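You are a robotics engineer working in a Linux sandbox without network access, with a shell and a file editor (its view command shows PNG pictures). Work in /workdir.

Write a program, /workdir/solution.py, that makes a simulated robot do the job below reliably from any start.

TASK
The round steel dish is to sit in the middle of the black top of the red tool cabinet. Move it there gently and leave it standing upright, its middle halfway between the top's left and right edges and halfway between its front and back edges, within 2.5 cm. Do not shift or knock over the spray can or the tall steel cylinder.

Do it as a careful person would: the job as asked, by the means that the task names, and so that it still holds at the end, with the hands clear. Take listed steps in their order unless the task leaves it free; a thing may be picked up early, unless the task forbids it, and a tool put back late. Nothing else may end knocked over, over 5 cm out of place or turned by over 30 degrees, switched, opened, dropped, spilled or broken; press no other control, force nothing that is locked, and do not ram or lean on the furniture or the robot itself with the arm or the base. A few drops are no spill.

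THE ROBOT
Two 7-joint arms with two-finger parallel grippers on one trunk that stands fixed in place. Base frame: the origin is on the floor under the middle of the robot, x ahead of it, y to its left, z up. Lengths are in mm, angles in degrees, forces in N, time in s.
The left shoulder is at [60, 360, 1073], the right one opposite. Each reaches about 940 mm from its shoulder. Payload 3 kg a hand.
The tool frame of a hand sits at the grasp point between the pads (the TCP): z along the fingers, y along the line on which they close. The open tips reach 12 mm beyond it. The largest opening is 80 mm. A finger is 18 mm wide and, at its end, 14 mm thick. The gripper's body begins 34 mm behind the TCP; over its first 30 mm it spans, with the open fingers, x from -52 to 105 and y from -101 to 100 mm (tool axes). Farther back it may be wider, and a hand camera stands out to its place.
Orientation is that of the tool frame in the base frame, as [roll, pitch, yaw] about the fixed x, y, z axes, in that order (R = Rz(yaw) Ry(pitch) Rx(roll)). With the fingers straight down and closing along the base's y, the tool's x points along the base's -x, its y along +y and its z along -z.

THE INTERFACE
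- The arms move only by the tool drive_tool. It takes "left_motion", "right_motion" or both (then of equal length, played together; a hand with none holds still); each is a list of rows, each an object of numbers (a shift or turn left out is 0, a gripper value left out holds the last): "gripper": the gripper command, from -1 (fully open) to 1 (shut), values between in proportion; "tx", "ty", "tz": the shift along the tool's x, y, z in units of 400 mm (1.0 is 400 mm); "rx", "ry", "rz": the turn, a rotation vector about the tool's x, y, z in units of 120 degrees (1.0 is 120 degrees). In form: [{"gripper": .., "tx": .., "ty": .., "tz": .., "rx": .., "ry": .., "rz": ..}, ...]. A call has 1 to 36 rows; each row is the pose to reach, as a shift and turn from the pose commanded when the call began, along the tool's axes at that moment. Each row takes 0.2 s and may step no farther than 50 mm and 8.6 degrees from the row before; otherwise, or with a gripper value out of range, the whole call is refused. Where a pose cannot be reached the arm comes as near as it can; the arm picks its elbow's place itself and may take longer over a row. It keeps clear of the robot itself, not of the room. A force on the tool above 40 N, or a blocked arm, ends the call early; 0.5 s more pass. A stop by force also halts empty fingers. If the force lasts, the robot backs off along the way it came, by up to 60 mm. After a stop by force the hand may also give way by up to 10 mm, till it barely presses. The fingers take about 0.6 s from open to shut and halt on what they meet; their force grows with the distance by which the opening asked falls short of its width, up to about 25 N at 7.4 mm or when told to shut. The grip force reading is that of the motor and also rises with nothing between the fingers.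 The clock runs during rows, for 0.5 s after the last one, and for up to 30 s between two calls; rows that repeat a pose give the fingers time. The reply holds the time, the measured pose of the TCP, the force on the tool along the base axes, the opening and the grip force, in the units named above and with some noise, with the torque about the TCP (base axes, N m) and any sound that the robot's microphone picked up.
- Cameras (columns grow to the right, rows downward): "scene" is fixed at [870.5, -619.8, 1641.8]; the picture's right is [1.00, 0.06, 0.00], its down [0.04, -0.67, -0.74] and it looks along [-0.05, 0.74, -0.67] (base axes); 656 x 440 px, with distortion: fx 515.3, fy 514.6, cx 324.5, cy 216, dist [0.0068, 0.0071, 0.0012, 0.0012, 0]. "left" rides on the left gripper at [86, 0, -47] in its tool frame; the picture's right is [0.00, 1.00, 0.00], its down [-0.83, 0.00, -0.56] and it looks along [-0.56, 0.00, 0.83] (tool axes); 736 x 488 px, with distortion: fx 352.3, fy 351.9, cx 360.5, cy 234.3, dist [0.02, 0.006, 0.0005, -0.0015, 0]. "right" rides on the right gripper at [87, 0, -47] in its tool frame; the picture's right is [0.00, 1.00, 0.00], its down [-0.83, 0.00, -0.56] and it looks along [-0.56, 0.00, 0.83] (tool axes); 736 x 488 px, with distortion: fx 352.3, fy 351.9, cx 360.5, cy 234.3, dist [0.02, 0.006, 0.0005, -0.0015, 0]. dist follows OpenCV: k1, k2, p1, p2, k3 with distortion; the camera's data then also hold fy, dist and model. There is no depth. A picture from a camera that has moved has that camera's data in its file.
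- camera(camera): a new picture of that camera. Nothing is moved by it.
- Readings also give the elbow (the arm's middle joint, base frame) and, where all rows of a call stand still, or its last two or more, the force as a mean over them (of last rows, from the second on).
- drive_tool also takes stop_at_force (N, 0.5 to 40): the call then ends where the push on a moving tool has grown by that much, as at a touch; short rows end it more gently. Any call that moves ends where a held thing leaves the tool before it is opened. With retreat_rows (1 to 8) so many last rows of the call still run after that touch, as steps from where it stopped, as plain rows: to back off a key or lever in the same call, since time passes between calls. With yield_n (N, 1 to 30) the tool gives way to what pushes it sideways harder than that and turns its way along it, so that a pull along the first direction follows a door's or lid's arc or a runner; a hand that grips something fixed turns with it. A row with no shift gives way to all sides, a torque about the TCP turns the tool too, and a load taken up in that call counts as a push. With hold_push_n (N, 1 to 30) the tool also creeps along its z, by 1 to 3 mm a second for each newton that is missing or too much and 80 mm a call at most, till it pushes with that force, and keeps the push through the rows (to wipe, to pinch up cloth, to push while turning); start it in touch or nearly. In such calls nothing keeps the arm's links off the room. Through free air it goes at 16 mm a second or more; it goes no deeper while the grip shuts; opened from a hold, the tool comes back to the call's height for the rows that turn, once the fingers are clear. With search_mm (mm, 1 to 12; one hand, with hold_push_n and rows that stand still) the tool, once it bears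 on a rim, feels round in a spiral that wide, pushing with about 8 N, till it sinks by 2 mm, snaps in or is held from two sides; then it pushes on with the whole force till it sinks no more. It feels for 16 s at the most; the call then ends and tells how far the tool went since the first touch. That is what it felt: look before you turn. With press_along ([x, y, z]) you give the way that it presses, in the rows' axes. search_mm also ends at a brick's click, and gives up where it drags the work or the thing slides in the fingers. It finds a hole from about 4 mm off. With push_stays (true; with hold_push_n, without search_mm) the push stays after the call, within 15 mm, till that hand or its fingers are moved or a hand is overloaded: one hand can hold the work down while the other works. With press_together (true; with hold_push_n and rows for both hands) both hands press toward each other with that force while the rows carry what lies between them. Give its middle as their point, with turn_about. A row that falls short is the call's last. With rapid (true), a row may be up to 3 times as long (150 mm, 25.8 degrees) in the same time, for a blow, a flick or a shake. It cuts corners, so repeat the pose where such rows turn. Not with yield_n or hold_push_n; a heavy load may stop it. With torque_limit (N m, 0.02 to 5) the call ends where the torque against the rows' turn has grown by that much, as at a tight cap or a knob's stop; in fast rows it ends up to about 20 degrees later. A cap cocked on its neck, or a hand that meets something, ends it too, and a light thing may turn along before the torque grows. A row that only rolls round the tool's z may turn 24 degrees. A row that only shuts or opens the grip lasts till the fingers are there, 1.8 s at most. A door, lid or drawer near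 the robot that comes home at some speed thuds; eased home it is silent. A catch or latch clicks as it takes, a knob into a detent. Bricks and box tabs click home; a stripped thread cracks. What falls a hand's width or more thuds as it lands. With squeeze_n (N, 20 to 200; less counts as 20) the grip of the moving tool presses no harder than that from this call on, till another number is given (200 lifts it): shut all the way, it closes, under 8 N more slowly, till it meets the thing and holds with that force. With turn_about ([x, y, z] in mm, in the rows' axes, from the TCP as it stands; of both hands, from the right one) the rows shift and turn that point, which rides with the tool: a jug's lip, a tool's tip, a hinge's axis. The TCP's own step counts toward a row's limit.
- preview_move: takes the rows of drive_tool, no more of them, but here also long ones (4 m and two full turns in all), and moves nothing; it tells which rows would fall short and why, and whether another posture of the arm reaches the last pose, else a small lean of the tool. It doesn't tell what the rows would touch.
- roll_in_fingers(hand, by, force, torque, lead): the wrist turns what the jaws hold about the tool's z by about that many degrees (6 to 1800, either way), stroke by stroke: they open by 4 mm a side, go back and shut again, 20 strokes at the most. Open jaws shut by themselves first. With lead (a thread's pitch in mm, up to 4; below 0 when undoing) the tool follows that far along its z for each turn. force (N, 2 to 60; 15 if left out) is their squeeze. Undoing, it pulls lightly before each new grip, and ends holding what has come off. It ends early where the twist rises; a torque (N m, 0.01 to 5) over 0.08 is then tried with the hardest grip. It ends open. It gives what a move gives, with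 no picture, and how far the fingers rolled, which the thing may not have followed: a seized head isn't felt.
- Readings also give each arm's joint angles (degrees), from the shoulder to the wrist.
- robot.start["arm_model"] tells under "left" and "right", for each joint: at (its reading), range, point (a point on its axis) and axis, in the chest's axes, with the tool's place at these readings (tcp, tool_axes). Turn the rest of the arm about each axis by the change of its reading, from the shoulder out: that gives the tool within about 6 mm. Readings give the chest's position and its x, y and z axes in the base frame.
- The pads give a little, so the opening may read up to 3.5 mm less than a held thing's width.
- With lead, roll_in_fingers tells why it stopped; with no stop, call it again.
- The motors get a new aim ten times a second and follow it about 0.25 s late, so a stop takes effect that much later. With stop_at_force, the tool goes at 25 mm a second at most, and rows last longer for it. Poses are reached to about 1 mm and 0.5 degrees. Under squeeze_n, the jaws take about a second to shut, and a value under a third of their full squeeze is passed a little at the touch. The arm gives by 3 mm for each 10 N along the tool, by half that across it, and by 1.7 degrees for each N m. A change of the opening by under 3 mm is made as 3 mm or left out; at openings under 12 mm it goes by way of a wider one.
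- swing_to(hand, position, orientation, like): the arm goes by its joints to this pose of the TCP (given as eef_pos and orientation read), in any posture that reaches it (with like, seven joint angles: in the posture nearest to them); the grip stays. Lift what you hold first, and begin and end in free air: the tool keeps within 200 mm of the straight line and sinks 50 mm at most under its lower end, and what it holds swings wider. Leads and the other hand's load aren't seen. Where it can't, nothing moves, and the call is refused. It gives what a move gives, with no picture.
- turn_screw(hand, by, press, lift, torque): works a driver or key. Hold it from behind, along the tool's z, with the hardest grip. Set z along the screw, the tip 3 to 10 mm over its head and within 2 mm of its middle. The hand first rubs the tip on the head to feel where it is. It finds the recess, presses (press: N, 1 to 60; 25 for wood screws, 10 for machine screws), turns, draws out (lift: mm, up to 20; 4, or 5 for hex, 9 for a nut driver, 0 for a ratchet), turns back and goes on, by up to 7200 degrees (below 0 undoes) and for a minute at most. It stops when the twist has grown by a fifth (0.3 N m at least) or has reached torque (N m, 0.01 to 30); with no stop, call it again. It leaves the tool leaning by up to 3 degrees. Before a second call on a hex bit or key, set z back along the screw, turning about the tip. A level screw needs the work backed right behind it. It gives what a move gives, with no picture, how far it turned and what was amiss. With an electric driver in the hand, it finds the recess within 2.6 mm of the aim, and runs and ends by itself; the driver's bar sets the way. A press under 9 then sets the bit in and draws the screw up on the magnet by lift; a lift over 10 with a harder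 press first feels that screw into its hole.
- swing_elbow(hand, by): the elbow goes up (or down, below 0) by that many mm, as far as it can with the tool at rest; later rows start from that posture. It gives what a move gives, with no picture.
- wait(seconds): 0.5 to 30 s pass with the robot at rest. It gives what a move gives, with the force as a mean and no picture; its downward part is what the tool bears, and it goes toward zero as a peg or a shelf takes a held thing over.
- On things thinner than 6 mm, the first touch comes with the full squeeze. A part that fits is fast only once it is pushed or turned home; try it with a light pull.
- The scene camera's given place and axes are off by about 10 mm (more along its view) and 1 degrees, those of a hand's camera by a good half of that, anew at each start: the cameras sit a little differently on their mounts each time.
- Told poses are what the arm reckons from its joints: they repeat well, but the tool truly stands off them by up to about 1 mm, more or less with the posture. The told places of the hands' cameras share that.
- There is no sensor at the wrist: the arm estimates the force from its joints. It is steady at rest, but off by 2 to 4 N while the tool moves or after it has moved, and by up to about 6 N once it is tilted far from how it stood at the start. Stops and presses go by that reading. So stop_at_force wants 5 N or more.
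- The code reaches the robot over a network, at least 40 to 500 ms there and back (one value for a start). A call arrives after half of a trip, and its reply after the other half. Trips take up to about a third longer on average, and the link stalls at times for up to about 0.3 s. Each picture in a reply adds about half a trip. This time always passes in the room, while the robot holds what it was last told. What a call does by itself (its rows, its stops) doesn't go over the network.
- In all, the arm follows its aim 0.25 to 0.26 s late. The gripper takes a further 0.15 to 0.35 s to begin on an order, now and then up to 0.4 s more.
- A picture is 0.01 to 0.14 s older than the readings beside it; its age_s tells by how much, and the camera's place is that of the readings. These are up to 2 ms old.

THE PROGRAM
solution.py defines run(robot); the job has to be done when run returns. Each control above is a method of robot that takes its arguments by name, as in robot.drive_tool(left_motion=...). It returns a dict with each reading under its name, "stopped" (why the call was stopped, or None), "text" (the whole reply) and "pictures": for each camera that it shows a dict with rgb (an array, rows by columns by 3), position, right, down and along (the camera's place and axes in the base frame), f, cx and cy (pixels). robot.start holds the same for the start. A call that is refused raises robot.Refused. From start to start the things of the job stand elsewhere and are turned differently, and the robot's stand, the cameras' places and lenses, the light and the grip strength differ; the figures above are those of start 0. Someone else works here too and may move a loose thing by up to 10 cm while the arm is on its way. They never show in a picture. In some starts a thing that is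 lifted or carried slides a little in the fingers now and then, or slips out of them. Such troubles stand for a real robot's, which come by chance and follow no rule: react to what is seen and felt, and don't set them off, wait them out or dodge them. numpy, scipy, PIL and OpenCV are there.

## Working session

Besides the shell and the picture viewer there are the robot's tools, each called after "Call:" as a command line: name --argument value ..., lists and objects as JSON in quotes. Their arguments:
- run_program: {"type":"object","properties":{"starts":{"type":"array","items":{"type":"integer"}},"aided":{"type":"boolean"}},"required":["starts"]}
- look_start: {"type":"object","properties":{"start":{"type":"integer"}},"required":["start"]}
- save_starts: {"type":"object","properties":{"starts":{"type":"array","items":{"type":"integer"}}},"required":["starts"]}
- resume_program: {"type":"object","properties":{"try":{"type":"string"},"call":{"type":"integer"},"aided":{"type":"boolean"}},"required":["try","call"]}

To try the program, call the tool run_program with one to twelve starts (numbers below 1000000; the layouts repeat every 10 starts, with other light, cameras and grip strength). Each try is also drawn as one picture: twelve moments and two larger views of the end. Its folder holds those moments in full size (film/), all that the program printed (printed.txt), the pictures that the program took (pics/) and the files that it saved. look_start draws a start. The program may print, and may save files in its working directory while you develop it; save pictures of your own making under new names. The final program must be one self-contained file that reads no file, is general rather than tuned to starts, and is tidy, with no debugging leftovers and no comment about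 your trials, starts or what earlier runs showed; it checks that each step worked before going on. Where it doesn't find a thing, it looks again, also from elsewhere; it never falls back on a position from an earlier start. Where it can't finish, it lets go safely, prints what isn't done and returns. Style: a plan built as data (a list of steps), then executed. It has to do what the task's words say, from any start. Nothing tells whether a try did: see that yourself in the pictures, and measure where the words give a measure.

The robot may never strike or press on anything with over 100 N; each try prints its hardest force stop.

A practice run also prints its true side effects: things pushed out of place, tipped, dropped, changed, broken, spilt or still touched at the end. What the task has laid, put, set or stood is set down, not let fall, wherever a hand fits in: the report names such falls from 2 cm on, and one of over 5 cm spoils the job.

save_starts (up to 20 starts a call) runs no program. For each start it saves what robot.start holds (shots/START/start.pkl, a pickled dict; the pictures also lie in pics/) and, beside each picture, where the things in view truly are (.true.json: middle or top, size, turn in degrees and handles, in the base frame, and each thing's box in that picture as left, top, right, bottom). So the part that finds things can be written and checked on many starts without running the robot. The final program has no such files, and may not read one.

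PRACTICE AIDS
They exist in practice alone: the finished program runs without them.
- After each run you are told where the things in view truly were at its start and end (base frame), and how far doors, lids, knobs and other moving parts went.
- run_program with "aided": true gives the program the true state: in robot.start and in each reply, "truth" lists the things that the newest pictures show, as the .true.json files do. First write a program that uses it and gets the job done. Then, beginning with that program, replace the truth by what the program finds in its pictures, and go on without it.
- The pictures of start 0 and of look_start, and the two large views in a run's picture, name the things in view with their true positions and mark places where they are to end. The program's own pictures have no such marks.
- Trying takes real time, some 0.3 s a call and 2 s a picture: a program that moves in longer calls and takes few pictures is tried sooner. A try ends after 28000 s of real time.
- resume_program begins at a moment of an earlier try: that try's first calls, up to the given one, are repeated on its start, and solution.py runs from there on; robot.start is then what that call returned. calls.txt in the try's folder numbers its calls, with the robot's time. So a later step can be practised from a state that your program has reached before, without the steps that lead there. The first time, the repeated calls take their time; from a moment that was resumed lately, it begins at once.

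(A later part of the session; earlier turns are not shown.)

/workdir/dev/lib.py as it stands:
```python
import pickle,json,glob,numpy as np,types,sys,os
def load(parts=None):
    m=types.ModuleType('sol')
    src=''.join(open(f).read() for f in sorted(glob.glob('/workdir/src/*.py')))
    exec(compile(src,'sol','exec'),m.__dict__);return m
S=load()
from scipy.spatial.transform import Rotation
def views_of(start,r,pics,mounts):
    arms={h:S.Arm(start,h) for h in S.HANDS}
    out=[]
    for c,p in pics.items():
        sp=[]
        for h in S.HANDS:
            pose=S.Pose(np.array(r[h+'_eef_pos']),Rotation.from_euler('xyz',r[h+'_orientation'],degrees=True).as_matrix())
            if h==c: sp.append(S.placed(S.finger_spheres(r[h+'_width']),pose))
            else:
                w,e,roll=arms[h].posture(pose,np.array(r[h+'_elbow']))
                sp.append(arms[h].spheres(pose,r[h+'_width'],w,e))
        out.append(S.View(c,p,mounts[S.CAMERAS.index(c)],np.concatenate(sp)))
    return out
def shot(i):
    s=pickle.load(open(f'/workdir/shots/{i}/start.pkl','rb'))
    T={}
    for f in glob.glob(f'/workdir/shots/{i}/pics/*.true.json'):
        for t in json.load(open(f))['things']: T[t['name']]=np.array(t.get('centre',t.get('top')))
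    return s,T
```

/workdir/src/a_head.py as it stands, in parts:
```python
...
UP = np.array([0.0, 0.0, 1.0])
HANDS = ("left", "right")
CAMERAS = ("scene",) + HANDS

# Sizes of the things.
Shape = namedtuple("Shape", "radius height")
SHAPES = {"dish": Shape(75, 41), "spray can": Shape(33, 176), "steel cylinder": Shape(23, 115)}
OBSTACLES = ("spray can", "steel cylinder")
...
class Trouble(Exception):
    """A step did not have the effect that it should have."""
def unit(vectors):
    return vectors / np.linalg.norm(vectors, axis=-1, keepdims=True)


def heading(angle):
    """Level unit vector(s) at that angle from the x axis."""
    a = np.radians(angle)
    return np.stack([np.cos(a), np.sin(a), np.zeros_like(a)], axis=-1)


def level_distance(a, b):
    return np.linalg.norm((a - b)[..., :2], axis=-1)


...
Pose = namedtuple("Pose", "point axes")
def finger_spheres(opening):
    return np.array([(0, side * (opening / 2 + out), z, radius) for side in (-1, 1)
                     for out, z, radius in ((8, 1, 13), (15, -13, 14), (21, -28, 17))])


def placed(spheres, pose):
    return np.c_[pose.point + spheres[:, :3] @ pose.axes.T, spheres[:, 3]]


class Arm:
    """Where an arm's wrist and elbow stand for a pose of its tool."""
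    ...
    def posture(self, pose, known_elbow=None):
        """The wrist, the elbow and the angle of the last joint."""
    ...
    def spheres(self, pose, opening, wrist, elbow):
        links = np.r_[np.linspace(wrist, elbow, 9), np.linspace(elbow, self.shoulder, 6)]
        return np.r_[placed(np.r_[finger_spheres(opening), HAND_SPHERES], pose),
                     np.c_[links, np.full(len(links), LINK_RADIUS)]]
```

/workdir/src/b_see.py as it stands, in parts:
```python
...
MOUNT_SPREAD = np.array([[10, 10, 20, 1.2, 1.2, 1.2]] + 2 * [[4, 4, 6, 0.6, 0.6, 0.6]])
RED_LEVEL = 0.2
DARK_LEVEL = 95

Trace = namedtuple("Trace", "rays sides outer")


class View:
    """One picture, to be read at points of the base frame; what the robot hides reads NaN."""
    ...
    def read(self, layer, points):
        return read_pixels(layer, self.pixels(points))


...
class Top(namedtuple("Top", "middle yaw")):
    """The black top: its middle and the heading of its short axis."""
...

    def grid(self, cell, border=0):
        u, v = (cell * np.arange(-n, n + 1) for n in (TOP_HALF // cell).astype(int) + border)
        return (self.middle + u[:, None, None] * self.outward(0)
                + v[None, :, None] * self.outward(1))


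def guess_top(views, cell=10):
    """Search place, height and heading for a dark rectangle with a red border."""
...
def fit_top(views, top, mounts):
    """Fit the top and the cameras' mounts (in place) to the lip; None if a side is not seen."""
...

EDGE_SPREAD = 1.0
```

```bash
cd /workdir; sed -i 's/^TOP_HALF = .*/TOP_HALF = np.array([221.0, 331.0])/; s/^LIP_WIDTH = .*/LIP_WIDTH = 9.0/' src/a_head.py
python3 - <<'E'
b=open('src/b_see.py').read()
b=b.replace("\nEDGE_SPREAD = 1.0\n\n","\n\n").replace("RED_LEVEL = 0.2\n","EDGE_SPREAD = 1.0\nRED_LEVEL = 0.2\n",1)
b=b.replace('''    def grid(self, cell, border=0):''','''    def grid(self, cell, border):''')
b+='''class Overhead:
    """A view as level slices over the top, read on circles round every place of a grid."""

    CELL, BORDER = 2, 42

    def __init__(self, view, top):
        self.view, self.grid = view, top.grid(self.CELL, self.BORDER)

    def circles(self, layer, height, radii):
        level, b = self.view.read(layer, self.grid + height * UP), self.BORDER
        spokes = heading(np.arange(0.0, 360, 10))[:, :2] / self.CELL
        return [np.array([level[b + i:i - b, b + j:j - b]
                          for i, j in np.rint(radius * spokes).astype(int)]) for radius in radii]

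    def contrast(self, height, bright_radius, dark_radius):
        bright, dark = self.circles(self.view.grey + 10, height, (bright_radius, dark_radius))
        return np.tanh(2 * np.maximum(np.log(bright / dark), 0))

    def signs(self, thing):
        """Signs (0 to 1, NaN if hidden) that the thing stands at each place."""
        radius, height = SHAPES[thing]
        if thing == "dish":  # a bright rim on a dark ground
            return self.contrast(height, radius - 3, radius + 4)
        if thing == "steel cylinder":  # a bright ring round a dark bore
            return self.contrast(height, radius - 3.5, radius - 11)
        cap = [self.circles(self.view.redness, z, [radius - 4])[0] for z in (height, height - 42)]
        return np.clip(np.concatenate(cap) / RED_LEVEL - 0.3, 0, 1)


def find_thing(thing, views, top):
    """The point of the top on which the thing stands, or None if the views do not show it."""
    score = 0
    for view in views:
        signs = Overhead(view, top).signs(thing)
        score = score + np.nansum(signs - CHANCE_SIGN, axis=0) / len(signs)
    score = cv2.GaussianBlur(score, (0, 0), 0.7)
    best = np.unravel_index(score.argmax(), score.shape)
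    return top.grid(Overhead.CELL, 0)[best] if score[best] > FOUND_SCORE else None


'''
b=b.replace("DARK_LEVEL = 95\n","DARK_LEVEL = 95\nCHANCE_SIGN = 0.4\nFOUND_SCORE = 0.2\n",1)
open('src/b_see.py','w').write(b)
E
cat >> dev/lib.py <<'E'
import cv2
NAMES={'dish':'steel parts dish','spray can':'penetrating oil can','steel cylinder':'bush drift'}
def scoremaps(thing,V,top):
    out=[]
    for v in V:
        s=S.Overhead(v,top).signs(thing);out.append(cv2.GaussianBlur(np.nansum(s-S.CHANCE_SIGN,0)/len(s),(0,0),.7))
    return out
def judge(maps,top,truth):
    G=top.grid(2,0);sc=sum(maps);d=S.level_distance(G,truth)
    b=np.unravel_index(np.where(d<25,sc,-9).argmax(),sc.shape)
    return (G[b]-truth)[:2],float(sc[b]),float(sc[d>=25].max()),[round(float(m[b]),2) for m in maps],[round(float(m[d>=25].max()),2) for m in maps]
E
cat > dev/t_things.py <<'E'
from dev.lib import *
import time
R={k:[] for k in NAMES};E=[]
for i in range(60):
    s,T=shot(i);m=np.zeros((3,6))
    V=views_of(s,s,s['pictures'],m)
    top=S.fit_top(V,S.guess_top(V),m)
    if top is None: print(i,'NO TOP');continue
    e=top.middle-T['tool cabinet top'];E.append(e);t0=time.time();L=f'{i} {e.round(1)}'
    for k,n in NAMES.items():
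        d,a,b,per,fal=judge(scoremaps(k,V,top),top,T[n]+e);R[k].append([*d,a,b,max(fal)])
        L+=f' | {d.round(0)} {a:.2f}/{b:.2f} {per} {max(fal)}'
    print(L,'%.1f'%(time.time()-t0))
print(np.mean(E,0),np.std(E,0))
for k in R: print(k,np.min(R[k],0).round(2),np.max(R[k],0).round(2))
E
python3 -m dev.t_things
```

```text
0 [-5.6 -1.7 -4.2] | [ 1. -0.] 1.21/-0.25 [0.49, 0.41, 0.3] 0.09 | [-2.  3.] 0.78/0.41 [0.6, 0.01, 0.17] 0.38 | [-2.  0.] 1.12/0.27 [0.53, 0.0, 0.58] 0.24 0.4
1 [-1.1 -0.2  7.1] | [1. 1.] 1.26/-0.23 [0.55, 0.5, 0.22] 0.11 | [-4. -0.] 0.87/0.42 [0.59, 0.28, 0.0] 0.35 | [1. 1.] 1.11/0.18 [0.53, 0.0, 0.58] 0.26 0.4
2 [-0.5  0.  -2.7] | [0. 0.] 0.75/-0.12 [0.2, 0.56, -0.01] 0.07 | [-3. -2.] 0.69/0.23 [0.41, 0.28, 0.0] 0.22 | [3. 0.] 0.65/0.14 [0.51, 0.0, 0.14] 0.31 0.4
3 [-1.8  3.4 -5.5] | [ 2. -1.] 1.00/-0.23 [0.43, 0.5, 0.07] 0.04 | [-3.  3.] 0.60/0.35 [0.6, 0.0, 0.0] 0.35 | [-2.  4.] 0.88/0.31 [0.52, 0.0, 0.36] 0.31 0.4
4 [ 3.  -2.4 -4.4] | [ 1. -1.] 0.89/-0.25 [-0.06, 0.47, 0.48] 0.03 | [ 8. -4.] 0.82/0.60 [0.44, 0.38, 0.0] 0.38 | [ 1. -4.] 0.94/0.27 [0.48, 0.0, 0.45] 0.42 0.3
5 [-1.3  1.2 -1.1] | [1. 1.] 1.23/-0.20 [0.55, 0.52, 0.15] 0.05 | [-2.  0.] 1.12/0.55 [0.6, 0.52, 0.0] 0.4 | [-1.  1.] 1.13/0.18 [0.54, 0.0, 0.59] 0.27 0.4
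6 [-1.5  0.7 -2.6] | [1. 1.] 1.12/-0.28 [0.38, 0.34, 0.4] 0.09 | [-3. -0.] 0.66/0.36 [0.6, 0.07, 0.0] 0.34 | [-1.  1.] 0.99/0.23 [0.43, 0.0, 0.56] 0.34 0.4
7 [-2.2  2.  -4.8] | [2. 1.] 1.15/-0.18 [0.43, 0.44, 0.28] 0.1 | [-4.  4.] 0.61/0.29 [0.59, 0.0, 0.02] 0.34 | [ 3. -0.] 1.12/0.20 [0.57, 0.0, 0.55] 0.29 0.4
8 [ 0.3  1.1 -2. ] | [ 1. -0.] 1.16/-0.23 [0.55, 0.33, 0.28] 0.05 | [-2. -1.] 0.60/0.38 [0.6, 0.0, 0.0] 0.38 | [ 0. -0.] 1.09/0.23 [0.51, 0.0, 0.58] 0.23 0.4
9 [ 4.6 -3.  -5.2] | [ 0. -0.] 1.10/-0.13 [0.55, 0.26, 0.29] 0.01 | [-3. -3.] 0.60/0.32 [0.6, 0.0, 0.0] 0.32 | [1. 3.] 0.58/0.21 [0.0, 0.0, 0.58] 0.21 0.4
10 [-4.1  9.1 -3.6] | [3. 2.] 1.27/-0.30 [0.4, 0.46, 0.41] 0.1 | [-1.  2.] 0.68/0.37 [0.6, 0.02, 0.06] 0.49 | [-1.  3.] 1.01/0.15 [0.49, 0.0, 0.52] 0.24 0.4
11 [ 1.4 -6.  -3.9] | [ 1. -1.] 1.28/-0.14 [0.48, 0.34, 0.45] 0.13 | [-0.  0.] 0.60/0.31 [0.6, 0.0, -0.0] 0.37 | [0. 1.] 1.11/0.15 [0.53, 0.0, 0.58] 0.27 0.4
12 [ 2.5  3.2 -3.5] | [ 1. -0.] 1.29/-0.24 [0.52, 0.43, 0.34] 0.03 | [-3.  0.] 0.79/0.37 [0.6, 0.06, 0.13] 0.38 | [-0.  4.] 0.58/0.30 [0.58, 0.0, 0.0] 0.38 0.4
13 [-1.2 -0.7  0.6] | [0. 1.] 1.37/-0.27 [0.51, 0.54, 0.32] 0.06 | [-1. -0.] 0.83/0.51 [0.6, 0.18, 0.05] 0.37 | [5. 0.] 1.10/0.30 [0.52, 0.0, 0.58] 0.29 0.4
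14 [-3.3 -1.7  3.6] | [ 1. -2.] 1.13/-0.28 [0.32, 0.42, 0.39] 0.01 | [-5. -1.] 0.57/0.47 [0.54, 0.0, 0.03] 0.43 | [2. 0.] 1.09/0.26 [0.53, 0.0, 0.56] 0.3 0.4
15 [-0.1 -6.3 -1.4] | [0. 2.] 1.26/-0.28 [0.52, 0.45, 0.29] 0.09 | [-1.  0.] 1.01/0.47 [0.6, 0.41, 0.0] 0.35 | [-0. -0.] 1.08/0.25 [0.49, 0.0, 0.58] 0.31 0.4
16 [-1.5  0.9 -4. ] | [-1.  3.] 1.19/-0.26 [0.53, 0.24, 0.42] 0.01 | [-3.  2.] 1.15/0.50 [0.58, 0.0, 0.57] 0.34 | [-3.  1.] 1.04/0.11 [0.51, 0.0, 0.53] 0.23 0.4
17 [ 0.3  0.3 -3.9] | [5. 0.] 0.82/-0.10 [0.12, 0.55, 0.15] 0.05 | [3. 1.] 1.05/0.46 [0.46, 0.59, 0.0] 0.32 | [-1.  0.] 0.59/0.21 [0.59, 0.0, 0.0] 0.22 0.4
18 [-3.4 -0.   3.4] | [-0. -2.] 0.98/-0.17 [0.46, 0.42, 0.1] 0.07 | [-2. -2.] 0.60/0.37 [0.6, 0.0, 0.0] 0.37 | [1. 0.] 1.06/0.26 [0.56, 0.0, 0.5] 0.26 0.4
19 [ 1.1 -1.9 -0.4] | [ 1. -0.] 1.41/-0.08 [0.57, 0.5, 0.35] 0.02 | [-2. -4.] 0.60/0.33 [0.6, 0.0, 0.0] 0.33 | [0. 0.] 1.13/0.11 [0.54, 0.0, 0.59] 0.23 0.4
20 [ 4.   3.5 -7.5] | [ 0. -0.] 1.22/-0.24 [0.5, 0.33, 0.39] 0.01 | [-3.  3.] 0.76/0.54 [0.6, 0.0, 0.16] 0.47 | [-0.  3.] 1.11/0.16 [0.57, 0.0, 0.54] 0.24 0.4
21 [ 2.9  1.2 -5.8] | [1. 1.] 1.49/-0.31 [0.5, 0.56, 0.42] 0.03 | [-4. -0.] 1.25/0.49 [0.6, 0.58, 0.07] 0.32 | [-1.  1.] 1.09/0.15 [0.56, 0.0, 0.52] 0.26 0.4
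22 [-1.7 -4.7  7.2] | [ 1. -0.] 1.20/-0.25 [0.47, 0.54, 0.2] 0.09 | [ 1. -2.] 0.64/0.42 [0.59, 0.04, 0.0] 0.42 | [-1.  2.] 0.66/0.18 [0.54, 0.0, 0.12] 0.23 0.4
23 [ 2.3  1.4 -5.7] | [2. 2.] 1.21/-0.05 [0.39, 0.53, 0.29] 0.06 | [-2. -3.] 0.60/0.32 [0.6, 0.0, 0.0] 0.32 | [0. 5.] 0.57/0.25 [0.57, 0.0, 0.0] 0.25 0.4
24 [-4.  -0.9  1.6] | [1. 1.] 1.40/-0.23 [0.53, 0.47, 0.4] 0.06 | [-2. -0.] 0.60/0.43 [0.6, 0.0, -0.0] 0.43 | [-1.  0.] 1.14/0.25 [0.57, 0.0, 0.57] 0.28 0.4
25 [0.9 1.  3.9] | [2. 0.] 1.40/-0.16 [0.46, 0.57, 0.37] 0.02 | [-3. -2.] 0.70/0.36 [0.6, 0.1, 0.0] 0.35 | [0. 2.] 1.16/0.21 [0.57, 0.0, 0.58] 0.37 0.5
26 [-1.2 -3.2 -2.6] | [1. 3.] 0.73/-0.19 [0.51, 0.32, -0.11] 0.01 | [-1.  2.] 0.61/0.40 [0.6, 0.0, 0.01] 0.4 | [5. 1.] 0.83/0.19 [0.34, 0.0, 0.48] 0.26 0.5
27 [-4.9  0.1 -1.4] | [ 2. -1.] 0.92/-0.05 [0.2, 0.49, 0.24] 0.14 | [-4.  2.] 0.92/0.52 [0.58, 0.34, 0.0] 0.33 | [ 3. -0.] 1.12/0.20 [0.54, 0.0, 0.57] 0.26 0.5
28 [ 1.5  3.6 -3. ] | [ 0. -0.] 1.06/-0.23 [0.54, 0.39, 0.14] 0.02 | [-4. -4.] 0.59/0.34 [0.59, 0.0, 0.0] 0.34 | [1. 2.] 1.10/0.11 [0.55, 0.0, 0.55] 0.21 0.5
29 [-2.8 -2.4 -3.3] | [ 1. -0.] 1.06/-0.17 [0.48, 0.45, 0.13] 0.09 | [-2. -0.] 1.06/0.55 [0.6, 0.46, 0.0] 0.38 | [0. 2.] 1.03/0.21 [0.47, 0.0, 0.56] 0.33 0.5
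30 [ 2.4  0.3 -5.1] | [2. 0.] 1.01/-0.21 [0.38, 0.48, 0.16] 0.02 | [-3.  2.] 0.60/0.43 [0.6, 0.0, -0.0] 0.44 | [1. 1.] 1.00/0.25 [0.51, 0.0, 0.49] 0.25 0.4
31 [ 7.6  3.3 -7.2] | [1. 1.] 0.63/-0.15 [0.51, -0.08, 0.2] 0.1 | [2. 2.] 0.87/0.43 [0.59, 0.29, 0.0] 0.3 | [1. 1.] 1.11/0.18 [0.53, 0.0, 0.58] 0.24 0.5
32 [ 1.4 -2.4  3.3] | [1. 0.] 1.26/-0.23 [0.41, 0.55, 0.31] 0.07 | [-3. -4.] 0.79/0.52 [0.6, 0.19, 0.0] 0.39 | [0. 4.] 0.99/0.29 [0.48, 0.0, 0.51] 0.31 0.5
33 [-4.8  2.5 -0.5] | [ 2. -0.] 1.10/-0.19 [0.29, 0.54, 0.27] 0.2 | [-2. -3.] 0.64/0.37 [0.6, 0.04, 0.0] 0.37 | [1. 3.] 0.62/0.22 [0.56, 0.0, 0.06] 0.31 0.4
34 [ 0.9  2.3 -6.5] | [ 1. -2.] 1.56/-0.29 [0.45, 0.58, 0.53] 0.08 | [-3. -1.] 1.07/0.75 [0.59, 0.48, 0.0] 0.43 | [-0.  2.] 1.10/0.28 [0.55, 0.0, 0.55] 0.23 0.6
35 [ 2.2 -0.1 -8.4] | [2. 2.] 1.11/-0.30 [0.51, 0.22, 0.38] 0.07 | [1. 2.] 0.78/0.33 [0.57, 0.21, -0.0] 0.35 | [0. 2.] 1.07/0.17 [0.52, 0.0, 0.55] 0.24 0.5
36 [-3.4 -5.   3.7] | [1. 1.] 1.38/-0.09 [0.48, 0.58, 0.33] 0.08 | [-3. -4.] 0.60/0.33 [0.6, 0.0, 0.0] 0.33 | [1. 1.] 0.80/0.15 [0.22, 0.0, 0.58] 0.18 0.5
37 [-2.5 -0.8  7.1] | [1. 1.] 1.42/-0.20 [0.55, 0.55, 0.32] 0.04 | [-1.  0.] 0.68/0.32 [0.6, 0.0, 0.08] 0.32 | [-0.  2.] 1.16/0.09 [0.58, 0.0, 0.58] 0.2 0.5
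38 [ 0.6 -2.2 -1.5] | [2. 0.] 1.06/-0.25 [0.46, 0.36, 0.23] 0.06 | [-4. -2.] 0.60/0.36 [0.6, 0.0, 0.0] 0.36 | [1. 0.] 1.06/0.22 [0.48, 0.0, 0.58] 0.26 0.5
39 [-1.  -0.2 -0.9] | [2. 0.] 1.36/-0.22 [0.55, 0.47, 0.34] 0.01 | [-1. -1.] 0.89/0.42 [0.6, 0.3, 0.0] 0.35 | [-1.  1.] 1.17/0.00 [0.58, 0.0, 0.58] 0.24 0.5
40 [-0.3  3.7  7. ] | [ 0. -0.] 1.16/-0.24 [0.52, 0.34, 0.29] 0.08 | [-1.  3.] 0.69/0.47 [0.6, 0.0, 0.09] 0.44 | [-0.  1.] 1.11/0.21 [0.55, 0.0, 0.56] 0.21 0.5
41 [ 3.6 -1.5  1.4] | [1. 1.] 1.52/-0.24 [0.51, 0.54, 0.46] 0.04 | [-2. -0.] 0.90/0.50 [0.6, 0.3, 0.0] 0.43 | [1. 3.] 1.14/0.21 [0.56, 0.0, 0.58] 0.21 0.4
42 [ 2.5  0.5 -6.8] | [1. 0.] 1.16/-0.18 [0.4, 0.52, 0.24] 0.05 | [-3. -2.] 0.70/0.44 [0.6, 0.1, 0.0] 0.44 | [0. 4.] 0.89/0.31 [0.44, 0.0, 0.45] 0.37 0.5
43 [ 7.  -5.   0.9] | [-2.  1.] 1.00/-0.09 [0.45, 0.42, 0.13] 0.04 | [-5. -2.] 0.60/0.34 [0.6, 0.0, 0.0] 0.34 | [3. 2.] 1.08/0.29 [0.53, 0.0, 0.55] 0.29 0.4
44 [ 3.4  1.5 -4.9] | [1. 1.] 1.04/-0.31 [0.24, 0.34, 0.47] 0.03 | [-2. -0.] 0.69/0.55 [0.52, 0.0, 0.17] 0.41 | [-1.  0.] 1.16/0.22 [0.58, 0.0, 0.57] 0.41 0.5
45 [1.9 4.  2. ] | [ 2. -2.] 1.48/-0.26 [0.47, 0.52, 0.49] 0.07 | [-1. -2.] 0.71/0.29 [0.6, 0.11, 0.0] 0.27 | [-0. -0.] 1.09/0.16 [0.55, 0.0, 0.54] 0.26 0.5
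46 [-0.2 -0.8 -6.7] | [ 1. -1.] 1.31/-0.27 [0.43, 0.4, 0.48] 0.06 | [-1.  1.] 1.07/0.55 [0.6, 0.0, 0.47] 0.33 | [-0. -0.] 1.09/0.17 [0.54, 0.0, 0.56] 0.28 0.5
47 [ 1.4 -1.7 -4.1] | [1. 1.] 1.29/-0.31 [0.47, 0.44, 0.38] 0.07 | [-1. -2.] 1.24/0.55 [0.6, 0.46, 0.18] 0.37 | [0. 2.] 0.99/0.34 [0.45, 0.0, 0.54] 0.33 0.5
48 [-5.4 -0.5 -2.4] | [ 2. -2.] 1.02/-0.33 [0.32, 0.27, 0.42] 0.08 | [0. 2.] 0.88/0.46 [0.58, 0.0, 0.3] 0.32 | [ 1. -0.] 1.16/0.20 [0.57, 0.0, 0.59] 0.21 0.5
49 [-1.7 -6.   0.7] | [ 1. -0.] 1.02/-0.21 [0.47, 0.28, 0.27] 0.07 | [-2. -0.] 0.60/0.34 [0.6, 0.0, 0.0] 0.34 | [1. 4.] 1.03/0.30 [0.54, 0.0, 0.49] 0.34 0.5
50 [ 1.1  0.2 -7.8] | [ 2. -0.] 1.18/-0.06 [0.41, 0.54, 0.23] 0.01 | [-1.  2.] 0.60/0.43 [0.6, 0.0, 0.0] 0.43 | [1. 1.] 0.99/0.24 [0.41, 0.0, 0.57] 0.24 0.5
51 [-2.6 -2.1 -4.2] | [1. 1.] 1.21/-0.23 [0.5, 0.48, 0.24] 0.06 | [-3.  0.] 1.02/0.67 [0.6, 0.42, 0.0] 0.44 | [1. 3.] 1.09/0.18 [0.56, 0.0, 0.53] 0.22 0.4
52 [ 2.  -2.5 -3.3] | [ 1. -0.] 1.38/-0.12 [0.46, 0.44, 0.48] 0.07 | [-5.  2.] 1.14/0.53 [0.59, 0.0, 0.55] 0.4 | [-0.  4.] 0.65/0.21 [0.42, 0.0, 0.23] 0.28 0.4
53 [ 0.6 -0.8 -4.4] | [3. 2.] 1.07/-0.18 [0.36, 0.5, 0.22] 0.03 | [-2. -0.] 0.60/0.37 [0.6, 0.0, 0.0] 0.39 | [0. 1.] 1.16/0.27 [0.57, 0.0, 0.59] 0.27 0.5
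54 [-2.  -5.3 -0.5] | [1. 4.] 1.29/-0.23 [0.39, 0.54, 0.36] 0.01 | [-3. -1.] 0.60/0.40 [0.6, 0.0, 0.0] 0.4 | [-0.  4.] 1.10/0.21 [0.57, 0.0, 0.53] 0.25 0.4
55 [-1.5 -3.3  0.2] | [-0.  0.] 1.42/-0.07 [0.55, 0.39, 0.48] 0.09 | [-1. -0.] 0.60/0.32 [0.6, 0.0, 0.0] 0.32 | [-2.  2.] 1.12/0.22 [0.57, 0.0, 0.54] 0.35 0.5
56 [ 0.4  0.3 -4.1] | [ 1. -2.] 1.45/-0.19 [0.48, 0.43, 0.54] 0.12 | [-3.  2.] 0.88/0.49 [0.58, -0.0, 0.3] 0.33 | [-2. -1.] 1.18/0.14 [0.59, 0.0, 0.59] 0.25 0.4
57 [ 0.7  2.6 -6.8] | [2. 1.] 1.08/-0.12 [0.47, 0.4, 0.21] 0.03 | [-2.  0.] 0.68/0.35 [0.6, 0.08, 0.0] 0.34 | [-1.  2.] 0.98/0.14 [0.5, 0.0, 0.47] 0.21 0.4
58 [ 3.8  0.7 -7.4] | [-1.  0.] 1.14/-0.18 [0.53, 0.39, 0.22] 0.06 | [-2. -1.] 0.60/0.37 [0.6, 0.0, 0.0] 0.37 | [-0.  0.] 1.11/0.31 [0.57, 0.0, 0.53] 0.31 0.5
59 [-1.1 -7.3 -5.8] | [ 0. -0.] 0.91/-0.15 [0.52, 0.25, 0.13] 0.04 | [-3. -3.] 0.73/0.38 [0.59, 0.13, 0.0] 0.36 | [1. 3.] 1.10/0.17 [0.54, 0.0, 0.56] 0.29 0.4
[-0.00405094 -0.46821739 -2.13553836] [2.82456931 2.98669249 3.99158653]
dish [-1.65 -2.42  0.63 -0.33  0.01] [ 4.67  3.56  1.56 -0.05  0.2 ]
spray can [-5.03 -4.39  0.57  0.23  0.22] [8.27 3.53 1.25 0.75 0.49]
steel cylinder [-2.93 -4.08  0.57  0.    0.18] [5.38 5.16 1.18 0.34 0.42]
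```

```bash
cd /workdir; sed -i 's/^FOUND_SCORE = .*/FOUND_SCORE = {"dish": 0.25, "spray can": 0.45, "steel cylinder": 0.45}/; s/score\[best\] > FOUND_SCORE else/score[best] > FOUND_SCORE[thing] else/' src/b_see.py
cat > src/c_choose.py <<'E'
# ---------------------------------------------------------------- choosing grip and route

WALL_LEAN = 20.0  # the dish's wall leans outward by this much
GRIP_RADIUS, GRIP_HEIGHT = 68.0, 31.0  # the pinched point of the wall, from the dish's foot
OPENING = 36.0
HOVER, NEAR = 210.0, 65.0  # stops of the hand, back along its fingers from the grip
LIFT = 22.0
LEAST_GAP, AMPLE_GAP = 6.0, 45.0


class Grip(namedtuple("Grip", "hand bearing flip")):
    """A pinch of the dish's wall at that bearing from its middle, fingers along the wall."""

    def pose(self, foot, back=0.0):
        out, lean = heading(self.bearing), np.radians(WALL_LEAN)
        z = -np.cos(lean) * UP - np.sin(lean) * out
        y = self.flip * (np.cos(lean) * out - np.sin(lean) * UP)
        point = foot + GRIP_RADIUS * out + GRIP_HEIGHT * UP - back * z
        return Pose(point, np.c_[np.cross(y, z), y, z])


def along_route(route, spacing):
    return np.concatenate([np.linspace(a, b, 2 + int(level_distance(a, b) / spacing))
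                           for a, b in zip(route, route[1:])])


def dish_gap(feet, places):
    """Least gap between the dish, standing at any of these points, and the other things."""
    return min(level_distance(feet, places[thing]).min() - SHAPES[thing].radius
               for thing in OBSTACLES) - SHAPES["dish"].radius


def arm_gap(spheres, places):
    """Least gap between these spheres and the things that must not be touched."""
    gaps = []
    for thing in OBSTACLES:
        aside = level_distance(spheres[:, :3], places[thing]) - SHAPES[thing].radius
        above = spheres[:, 2] - places[thing][2] - SHAPES[thing].height
        gaps.append(np.hypot(np.maximum(aside, 0), np.maximum(above, 0)) - spheres[:, 3])
    return np.min(gaps)


def leeway(arm, grip, route, places):
    """The least that is left over the whole transfer, of gaps to things and of the arm's reach."""
    poses = [grip.pose(foot, back) for foot in (route[0], route[-1])
             for back in np.linspace(0, HOVER, 7)]
    poses += [grip.pose(foot + LIFT * UP) for foot in along_route(route, 25)]
    least = np.inf
    for pose in poses:
        wrist, elbow, roll = arm.posture(pose)
        spare_reach = arm.upper + arm.fore - np.linalg.norm(wrist - arm.shoulder)
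        least = min(least, 2 * (spare_reach - 4),
                    arm_gap(arm.spheres(pose, OPENING, wrist, elbow), places))
        if least < LEAST_GAP or abs(roll) > 135 or not arm.roll_range[0] + 8 < roll < arm.roll_range[1] - 8:
            return -np.inf
    return least


def routes(top, places):
    """Clear routes for the dish, best first: to the middle, next to it, or a part of the way."""
    start = places["dish"]
    way = top.middle - start
    across = unit(np.cross(UP, way))
    ends = [top.middle]
    if level_distance(start, top.middle) > TOLERANCE - SIGHT_ERROR:
        beside = top.middle + CLOSE_ENOUGH * heading(np.arange(0.0, 360, 15))
        ends += [max(beside, key=lambda end: dish_gap(end, places))]
        ends += [start + share * way + shift * across for share in (0.75, 0.5, 0.25)
                 for shift in (0, -70, 70)]
    for end, detour in itertools.product(ends, (0, -60, 60, -120, 120, -190, 190)):
        route = [start, (start + end) / 2 + detour * across, end] if detour else [start, end]
        wanted = min(20, dish_gap(start, places) - 1, dish_gap(end, places) - 1)
        if (dish_gap(end, places) >= LEAST_GAP and dish_gap(along_route(route, 5), places) >= wanted
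                and all(top.room(foot) > SHAPES["dish"].radius for foot in route[1:])):
            yield route


def transfers(arms, top, places):
    """Grips and routes that are in reach and keep off the other things, best first."""
    for route in routes(top, places):
        rated = []
        for hand, turn, flip in itertools.product(HANDS, range(-90, 91, 15), (1, -1)):
            home = arms[hand].shoulder - (route[0] + route[-1]) / 2
            grip = Grip(hand, np.degrees(np.arctan2(home[1], home[0])) + turn, flip)
            room = leeway(arms[hand], grip, route, places)
            if room >= LEAST_GAP:
                rated.append((min(room, AMPLE_GAP) + 0.02 * room - 0.1 * abs(turn), grip))
        for _, grip in sorted(rated, reverse=True)[:4]:
            yield grip, route


E
cat > src/d_do.py <<'E'
# ---------------------------------------------------------------- moving

FULL_OPENING = 80.0
ROW_SECONDS, MOST_ROWS = 0.2, 36
TRAVEL_SPEED, NEAR_SPEED, CARRY_SPEED, TOUCH_SPEED = 220.0, 130.0, 80.0, 24.0
TURN_SPEED = 40.0


class Body:
    """The robot with its latest readings."""

    def __init__(self, robot):
        self.robot, self.readings = robot, robot.start
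        self.arms = {hand: Arm(robot.start, hand) for hand in HANDS}

    def pose(self, hand):
        turn = Rotation.from_euler("xyz", self.readings[f"{hand}_orientation"], degrees=True)
        return Pose(np.array(self.readings[f"{hand}_eef_pos"], float), turn.as_matrix())

    def opening(self, hand):
        return self.readings[f"{hand}_width"]

    def upward_force(self, hand):
        return self.readings[f"{hand}_ft_force"][2]

    def spheres_before(self, camera):
        """The parts of the robot that this camera can have in view."""
        parts = []
        for hand, arm in self.arms.items():
            pose, opening = self.pose(hand), self.opening(hand)
            wrist, elbow, _ = arm.posture(pose, np.array(self.readings[f"{hand}_elbow"]))
            parts.append(placed(finger_spheres(opening), pose) if hand == camera
                         else arm.spheres(pose, opening, wrist, elbow))
        return np.concatenate(parts)

    def change(self, hand, target):
        """Shift and turn from the hand's pose to the target, in the tool's axes."""
        point, axes = self.pose(hand)
        turn = Rotation.from_matrix(axes.T @ target.axes).as_rotvec(degrees=True)
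        return (target.point - point) @ axes, turn

    def row(self, hand, target, share=1.0):
        shift, turn = self.change(hand, target)
        values = share * np.r_[shift / 400, turn / 120]
        return dict(zip(("tx", "ty", "tz", "rx", "ry", "rz"), values.tolist()))

    def can_reach(self, hand, poses):
        reply = self.robot.preview_move(**{f"{hand}_motion": [self.row(hand, p) for p in poses]})
        return f"{hand} hand would fall short" not in reply

    def drive(self, motions, **options):
        rows = {f"{hand}_motion": motion for hand, motion in motions.items()}
        self.readings = self.robot.drive_tool(**rows, **options)
        return self.readings["stopped"]

    def move(self, targets, speed, **options):
        """Take the hands straight to their targets, easing in and out; tells what stopped them."""
        far, turned = np.max([np.linalg.norm(self.change(*target), axis=1)
                              for target in targets.items()], axis=0)
        seconds = 1.5 * max(far / speed, turned / TURN_SPEED)
        times = np.linspace(0, 1, int(np.clip(np.ceil(seconds / ROW_SECONDS), 2, MOST_ROWS)) + 1)
        return self.drive({hand: [self.row(hand, target, t * t * (3 - 2 * t)) for t in times[1:]]
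                           for hand, target in targets.items()}, **options)

    def set_opening(self, hand, opening, rows=5):
        widths = np.r_[np.linspace(self.opening(hand), opening, rows + 1)[1:], opening]
        commands = np.clip(1 - 2 * widths / FULL_OPENING, -1, 1)
        return self.drive({hand: [{"gripper": command} for command in commands.tolist()]})


def watching(point, target, most_lean=22.0):
    """A pose at that point in which the hand's camera has the target in view above the fingers."""
    way = target - point
    lean = np.degrees(np.arctan2(np.hypot(*way[:2]) + 90, 35 - way[2])) - 29
    angles = [np.degrees(np.arctan2(way[1], way[0])), 180 - np.clip(lean, 0, most_lean)]
    return Pose(np.array(point, float), Rotation.from_euler("ZY", angles, degrees=True).as_matrix())


# ---------------------------------------------------------------- the steps

AHEAD = np.array([800.0, 0.0, 900.0])
LOOKOUTS = [{"left": (540, 250, 1370), "right": (520, -170, 1360)},
            {"left": (580, 100, 1340), "right": (450, -320, 1330)},
            {"left": (480, 380, 1330), "right": (560, -40, 1340)}]
PARKED = {"left": (400, 360, 1330), "right": (400, -360, 1330)}
TOUCH_FORCE = 6.0
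WALL_READS = (0.8, 12.0)  # opening of fingers that hold the dish's wall
MOST_TRANSFERS = 8


class Job:
    """What is known of the scene, and the steps that plans are made of."""

    def __init__(self, robot):
        self.body = Body(robot)
        self.mounts = np.zeros((len(CAMERAS), 6))
        self.views = [self.view(*item) for item in robot.start["pictures"].items()]
        self.top = None
        self.places = {}
        self.working_hand = None  # the hand that is down among the things
        self.pinch_height = None  # height of the hand when it took the standing dish

    def view(self, camera, picture):
        mount = self.mounts[CAMERAS.index(camera)]
        return View(camera, picture, mount, self.body.spheres_before(camera))

    def take_views(self, cameras):
        return [self.view(camera, self.body.robot.camera(camera=camera)["pictures"][camera])
                for camera in cameras]

    def refit_top(self, views):
        self.views = self.views[:6] + self.views[6:][-9:] + views
        top = fit_top(self.views, self.top or guess_top(self.views), self.mounts)
        if top is None:
            self.mounts[:] = 0
        self.top = top

    def locate(self, things, views):
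        """Note where the things stand; tells how far each one that was seen has moved."""
        moved = {}
        for thing in things:
            place = find_thing(thing, views, self.top)
            if place is not None:
                moved[thing] = level_distance(place, self.places.get(thing, place))
                self.places[thing] = place
        return moved

    def off_middle(self):
        return level_distance(self.places["dish"], self.top.middle)

    def holding(self, hand):
        return WALL_READS[0] < self.body.opening(hand) < WALL_READS[1]

    def go(self, targets, speed, slack=8.0):
        stopped = self.body.move(targets, speed)
        miss = max(np.linalg.norm(self.body.change(*target)[0]) for target in targets.items())
        if miss > slack:
            raise Trouble(stopped or f"a hand ended {miss:.0f} mm from its aim")

    def survey(self):
        """Stand back and find the top and all things on it, from more places if need be."""
        views = []
        for lookout in LOOKOUTS:
            target = self.top.middle if self.top else AHEAD
            self.go({hand: watching(lookout[hand], target) for hand in HANDS}, TRAVEL_SPEED, 60)
            fresh = self.take_views(CAMERAS)
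            views = [view for view in views if view.camera != "scene"] + fresh
            self.refit_top(fresh)
            missing = SHAPES.keys() - self.locate(SHAPES, views) if self.top else {"cabinet's top"}
            if not missing:
                return
        raise Trouble("not seen: " + ", ".join(sorted(missing)))

    def choose_transfer(self):
        for grip, route in transfers(self.body.arms, self.top, self.places):
            poses = [grip.pose(route[0], HOVER), *map(grip.pose, route), grip.pose(route[-1], HOVER)]
            if self.body.can_reach(grip.hand, poses):
                return grip, route
        raise Trouble("no grip on the dish is in reach and clear of the other things")

    def open_fingers(self, hand):
        self.body.set_opening(hand, OPENING)
        if abs(self.body.opening(hand) - OPENING) > 6:
            raise Trouble("the fingers did not open")
        self.pinch_height = None

    def hover(self, grip):
        targets = {hand: watching(PARKED[hand], self.top.middle) for hand in HANDS}
        targets[grip.hand] = grip.pose(self.places["dish"], HOVER)
        self.go(targets, TRAVEL_SPEED, 15)

    def look_again(self):
        """Make sure that everything still stands where the plan has it."""
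        views = self.take_views(CAMERAS)
        self.refit_top(views)
        moved = self.locate(SHAPES, views) if self.top else {}
        if "dish" not in moved:
            raise Trouble("the dish is not in sight")
        self.expect_unmoved(moved)

    def look_at_route(self, hand):
        views = self.take_views([camera for camera in CAMERAS if camera != hand])
        self.expect_unmoved(self.locate(OBSTACLES, views))

    @staticmethod
    def expect_unmoved(moved):
        for thing, distance in moved.items():
            if distance > 15:
                raise Trouble(f"the {thing} stands {distance:.0f} mm from where it was")

    def come_near(self, grip):
        self.working_hand = grip.hand
        self.go({grip.hand: grip.pose(self.places["dish"], NEAR)}, NEAR_SPEED)

    def straddle_wall(self, grip):
        """Lower the fingers on both sides of the wall; ease off if a tip touches the bottom."""
        target = grip.pose(self.places["dish"])
        stopped = self.body.move({grip.hand: target}, TOUCH_SPEED, stop_at_force=TOUCH_FORCE + 1)
        short = np.linalg.norm(self.body.change(grip.hand, target)[0])
        if short > 9:
            raise Trouble(f"the fingers stopped {short:.0f} mm early")
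        if stopped:
            self.go({grip.hand: grip.pose(self.places["dish"], short + 3)}, TOUCH_SPEED)

    def pinch(self, hand):
        height = self.body.pose(hand).point[2]
        self.body.set_opening(hand, 0)
        if not self.holding(hand):
            raise Trouble(f"the fingers shut to {self.body.opening(hand):.1f} mm, not on the wall")
        self.pinch_height = height

    def carry(self, grip, foot=None):
        """Hold the dish just clear of the top: over that point, or else where it is."""
        target = grip.pose(self.places["dish"] if foot is None else foot)
        target.point[2] = self.pinch_height + LIFT
        self.go({grip.hand: target}, TOUCH_SPEED if foot is None else CARRY_SPEED)
        if not self.holding(grip.hand):
            raise Trouble("the dish has left the fingers")

    def set_down(self, hand):
        """Lower the dish until the top bears it."""
        point, axes = self.body.pose(hand)
        target = Pose(np.r_[point[:2], self.pinch_height - 1], axes)
        hanging = self.body.upward_force(hand)
        for _ in range(4):
            self.body.move({hand: target}, TOUCH_SPEED * 0.7, stop_at_force=TOUCH_FORCE)
            is_down = self.body.pose(hand).point[2] < self.pinch_height + 3
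            is_borne = self.body.upward_force(hand) > hanging + TOUCH_FORCE
            if is_down or is_borne or not self.holding(hand):
                return
        raise Trouble("the dish did not come down on the top")

    def withdraw(self, hand):
        """Draw the hand back along its fingers, to above everything on the top."""
        point, axes = self.body.pose(hand)
        target = Pose(point - HOVER * axes[:, 2], axes)
        self.go({hand: target}, NEAR_SPEED, 25)
        self.working_hand = None


# ---------------------------------------------------------------- the plans

Step = namedtuple("Step", "name action arguments")

SURVEY_PLAN = [Step("stand back and look", Job.survey, ())]


def transfer_plan(grip, route):
    hand = grip.hand
    return [
        Step("go above the dish", Job.hover, (grip,)),
        Step("check the scene from above", Job.look_again, ()),
        Step("ready the fingers", Job.open_fingers, (hand,)),
        Step("come near the rim", Job.come_near, (grip,)),
        Step("check the scene from near", Job.look_again, ()),
        Step("straddle the wall", Job.straddle_wall, (grip,)),
        Step("check the route", Job.look_at_route, (hand,)),
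        Step("pinch the wall", Job.pinch, (hand,)),
        Step("lift the dish", Job.carry, (grip,)),
        *[Step("carry the dish", Job.carry, (grip, foot)) for foot in route[1:]],
        Step("set the dish down", Job.set_down, (hand,)),
        Step("let go", Job.open_fingers, (hand,)),
        Step("withdraw", Job.withdraw, (hand,)),
    ]


def back_out_plan(job):
    """Steps that leave the dish standing and the hand clear, from wherever a plan broke off."""
    hand = job.working_hand
    if hand is None:
        return []
    plan = [Step("let go", Job.open_fingers, (hand,)), Step("withdraw", Job.withdraw, (hand,))]
    if job.pinch_height is not None and job.holding(hand):
        plan.insert(0, Step("set the dish down", Job.set_down, (hand,)))
    return plan


def execute(job, plan):
    """Take the steps in order, up to the first that fails; tells whether all of them worked."""
    for step in plan:
        try:
            step.action(job, *step.arguments)
        except (Trouble, job.body.robot.Refused) as trouble:
            print(f"Could not {step.name}: {trouble}")
            return False
    return True


def run(robot):
    job = Job(robot)
    for attempt in range(MOST_TRANSFERS + 1):
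        if not execute(job, SURVEY_PLAN):
            print("Not done: the dish could not be seen to stand in the middle of the top.")
            return
        if job.off_middle() <= CLOSE_ENOUGH or attempt == MOST_TRANSFERS:
            break
        try:
            plan = transfer_plan(*job.choose_transfer())
        except Trouble as trouble:
            print(f"No plan: {trouble}")
            break
        if not execute(job, plan):
            for step in back_out_plan(job):
                execute(job, [step])
    verdict = "Done" if job.off_middle() <= TOLERANCE - SIGHT_ERROR else "Not done"
    print(f"{verdict}: the dish stands {job.off_middle():.0f} mm from the middle of the top.")
E
python3 - <<'E'
a=open('/workdir/src/a_head.py').read()
a=a.replace("# Sizes of the things.","TOLERANCE = 25.0\nSIGHT_ERROR = 5.0\nCLOSE_ENOUGH = 13.0\n\n# Sizes of the things.")
open('/workdir/src/a_head.py','w').write(a)
E
cat > dev/log_tail.py <<'E'


# ---- development logging
import pickle as _pk
_N=[0]
_tv=Job.take_views
def _take(self,cameras):
    pics={};truth=None
    for c in cameras:
        r=self.body.robot.camera(camera=c);pics[c]=r['pictures'][c];truth=(truth or [])+list(r.get('truth',[]))
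    if _N[0]==0:_pk.dump(self.body.robot.start,open('start.pkl','wb'))
    _pk.dump((self.body.readings,pics,truth),open('look%02d.pkl'%_N[0],'wb'));_N[0]+=1
    return [self.view(c,p) for c,p in pics.items()]
Job.take_views=_take
_ex=execute
def execute(job,plan):
    for s in plan:
        ok=_ex(job,[s]);r=job.body.readings
        a=s.arguments[0] if s.arguments else None;h=getattr(a,'hand',a)
        if h is None or 'check' in s.name:
            print('#',s.name,r['time'],'top',job.top and (job.top.middle.round(1).tolist(),round(float(job.top.yaw),2)),[p[:2].round().tolist() for p in job.places.values()])
        else:
            print('#',s.name,r['time'],h[0],r[h+'_eef_pos'],'F',r[h+'_ft_force'],'T',r[h+'_wrist_torque'],'w',r[h+'_width'],r[h+'_grasp_force'],(r['stopped'] or '')[:70],[l for l in r['text'].split('\n') if 'sound' in l or 'heard' in l])
            if 'above' in s.name: print('#   ',a,r[h+'_joint angles'])
            if 'truth' in job.body.robot.start and s.name.split()[0] in('pinch','lift','carry','set','let'):
                t=job.body.robot.camera(camera='scene')['truth'];print('#      truth',r[h+'_orientation'],[(x['centre'],x['tilt']) for x in t if 'dish' in x['name']])
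        if not ok: return False
    return True
E
cat > dev/build.sh <<'E'
cd /workdir; cat src/*.py > solution.py; [ "$1" = log ] && cat dev/log_tail.py >> solution.py; python3 -m py_compile solution.py; wc -l solution.py
E
bash dev/build.sh log
cat > dev/t_plan.py <<'E'
from dev.lib import *
import time
for i in range(10):
    s,T=shot(i);arms={h:S.Arm(s,h) for h in S.HANDS}
    top=S.Top(T['tool cabinet top'],0.);P={k:np.r_[T[n][:2],960] for k,n in NAMES.items()}
    t0=time.time();g,r=next(S.transfers(arms,top,P))
    print(i,g,len(r),round(S.leeway(arms[g.hand],g,r,P)),round(arms[g.hand].posture(g.pose(r[0]))[2]),round(time.time()-t0,2))
print(vars(arms['left']),vars(arms['right']))
for L in S.LOOKOUTS+[S.PARKED]:
  for h in S.HANDS:
    p=S.watching(L[h],top.middle);w,e,r=arms[h].posture(p);print(h,p.axes[:,2].round(2),w.round(),np.linalg.norm(w-arms[h].shoulder).round(),r.round())
E
python3 -m dev.t_plan
```

```text
754 solution.py
0 Grip(hand='left', bearing=np.float64(157.01147230101458), flip=1) 2 85 96 0.21
1 Grip(hand='right', bearing=np.float64(-148.65663659621814), flip=1) 2 60 -96 0.25
2 Grip(hand='left', bearing=np.float64(158.24068145654496), flip=-1) 2 101 -82 0.38
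3 Grip(hand='left', bearing=np.float64(157.72935769553092), flip=1) 2 178 107 0.3
4 Grip(hand='right', bearing=np.float64(-147.6314654239006), flip=1) 2 114 -89 0.27
5 Grip(hand='left', bearing=np.float64(158.83720772041653), flip=-1) 2 50 -79 0.21
6 Grip(hand='left', bearing=np.float64(164.3243758023564), flip=1) 2 79 90 0.21
7 Grip(hand='left', bearing=np.float64(160.49309642673813), flip=1) 2 97 102 0.2
8 Grip(hand='left', bearing=np.float64(162.75084670159876), flip=1) 2 52 98 0.19
9 Grip(hand='left', bearing=np.float64(157.496708307756), flip=-1) 2 83 -82 0.21
{'shoulder': array([  60.072,  359.988, 1072.9  ]), 'upper': np.float64(326.5446064475725), 'fore': np.float64(392.84349300962083), 'wrist_back': np.float64(206.95232000000004), 'wrist_aside': np.float64(87.99713320787211), 'roll_sense': np.float64(-1.0), 'roll_range': [-209.0, 119.0]} {'shoulder': array([  59.928, -360.012, 1072.9  ]), 'upper': np.float64(326.6354695987562), 'fore': np.float64(392.717328367364), 'wrist_back': np.float64(207.04245), 'wrist_aside': np.float64(88.00029037227604), 'roll_sense': np.float64(1.0), 'roll_range': [-209.0, 119.0]}
left [ 0.17 -0.07 -0.98] [ 420.  282. 1557.] 608.0 -8.0
right [ 0.23  0.27 -0.93] [ 392. -252. 1526.] 572.0 -29.0
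left [ 0.14  0.03 -0.99] [ 473.  133. 1535.] 660.0 40.0
right [ 0.22  0.3  -0.93] [ 318. -379. 1502.] 501.0 -54.0
left [ 0.29 -0.21 -0.93] [ 336.  409. 1500.] 511.0 -43.0
right [ 0.2   0.16 -0.97] [ 447. -118. 1518.] 638.0 -6.0
left [ 0.33 -0.17 -0.93] [ 248.  386. 1494.] 462.0 -33.0
right [ 0.23  0.29 -0.93] [ 267. -407. 1505.] 481.0 -59.0
```

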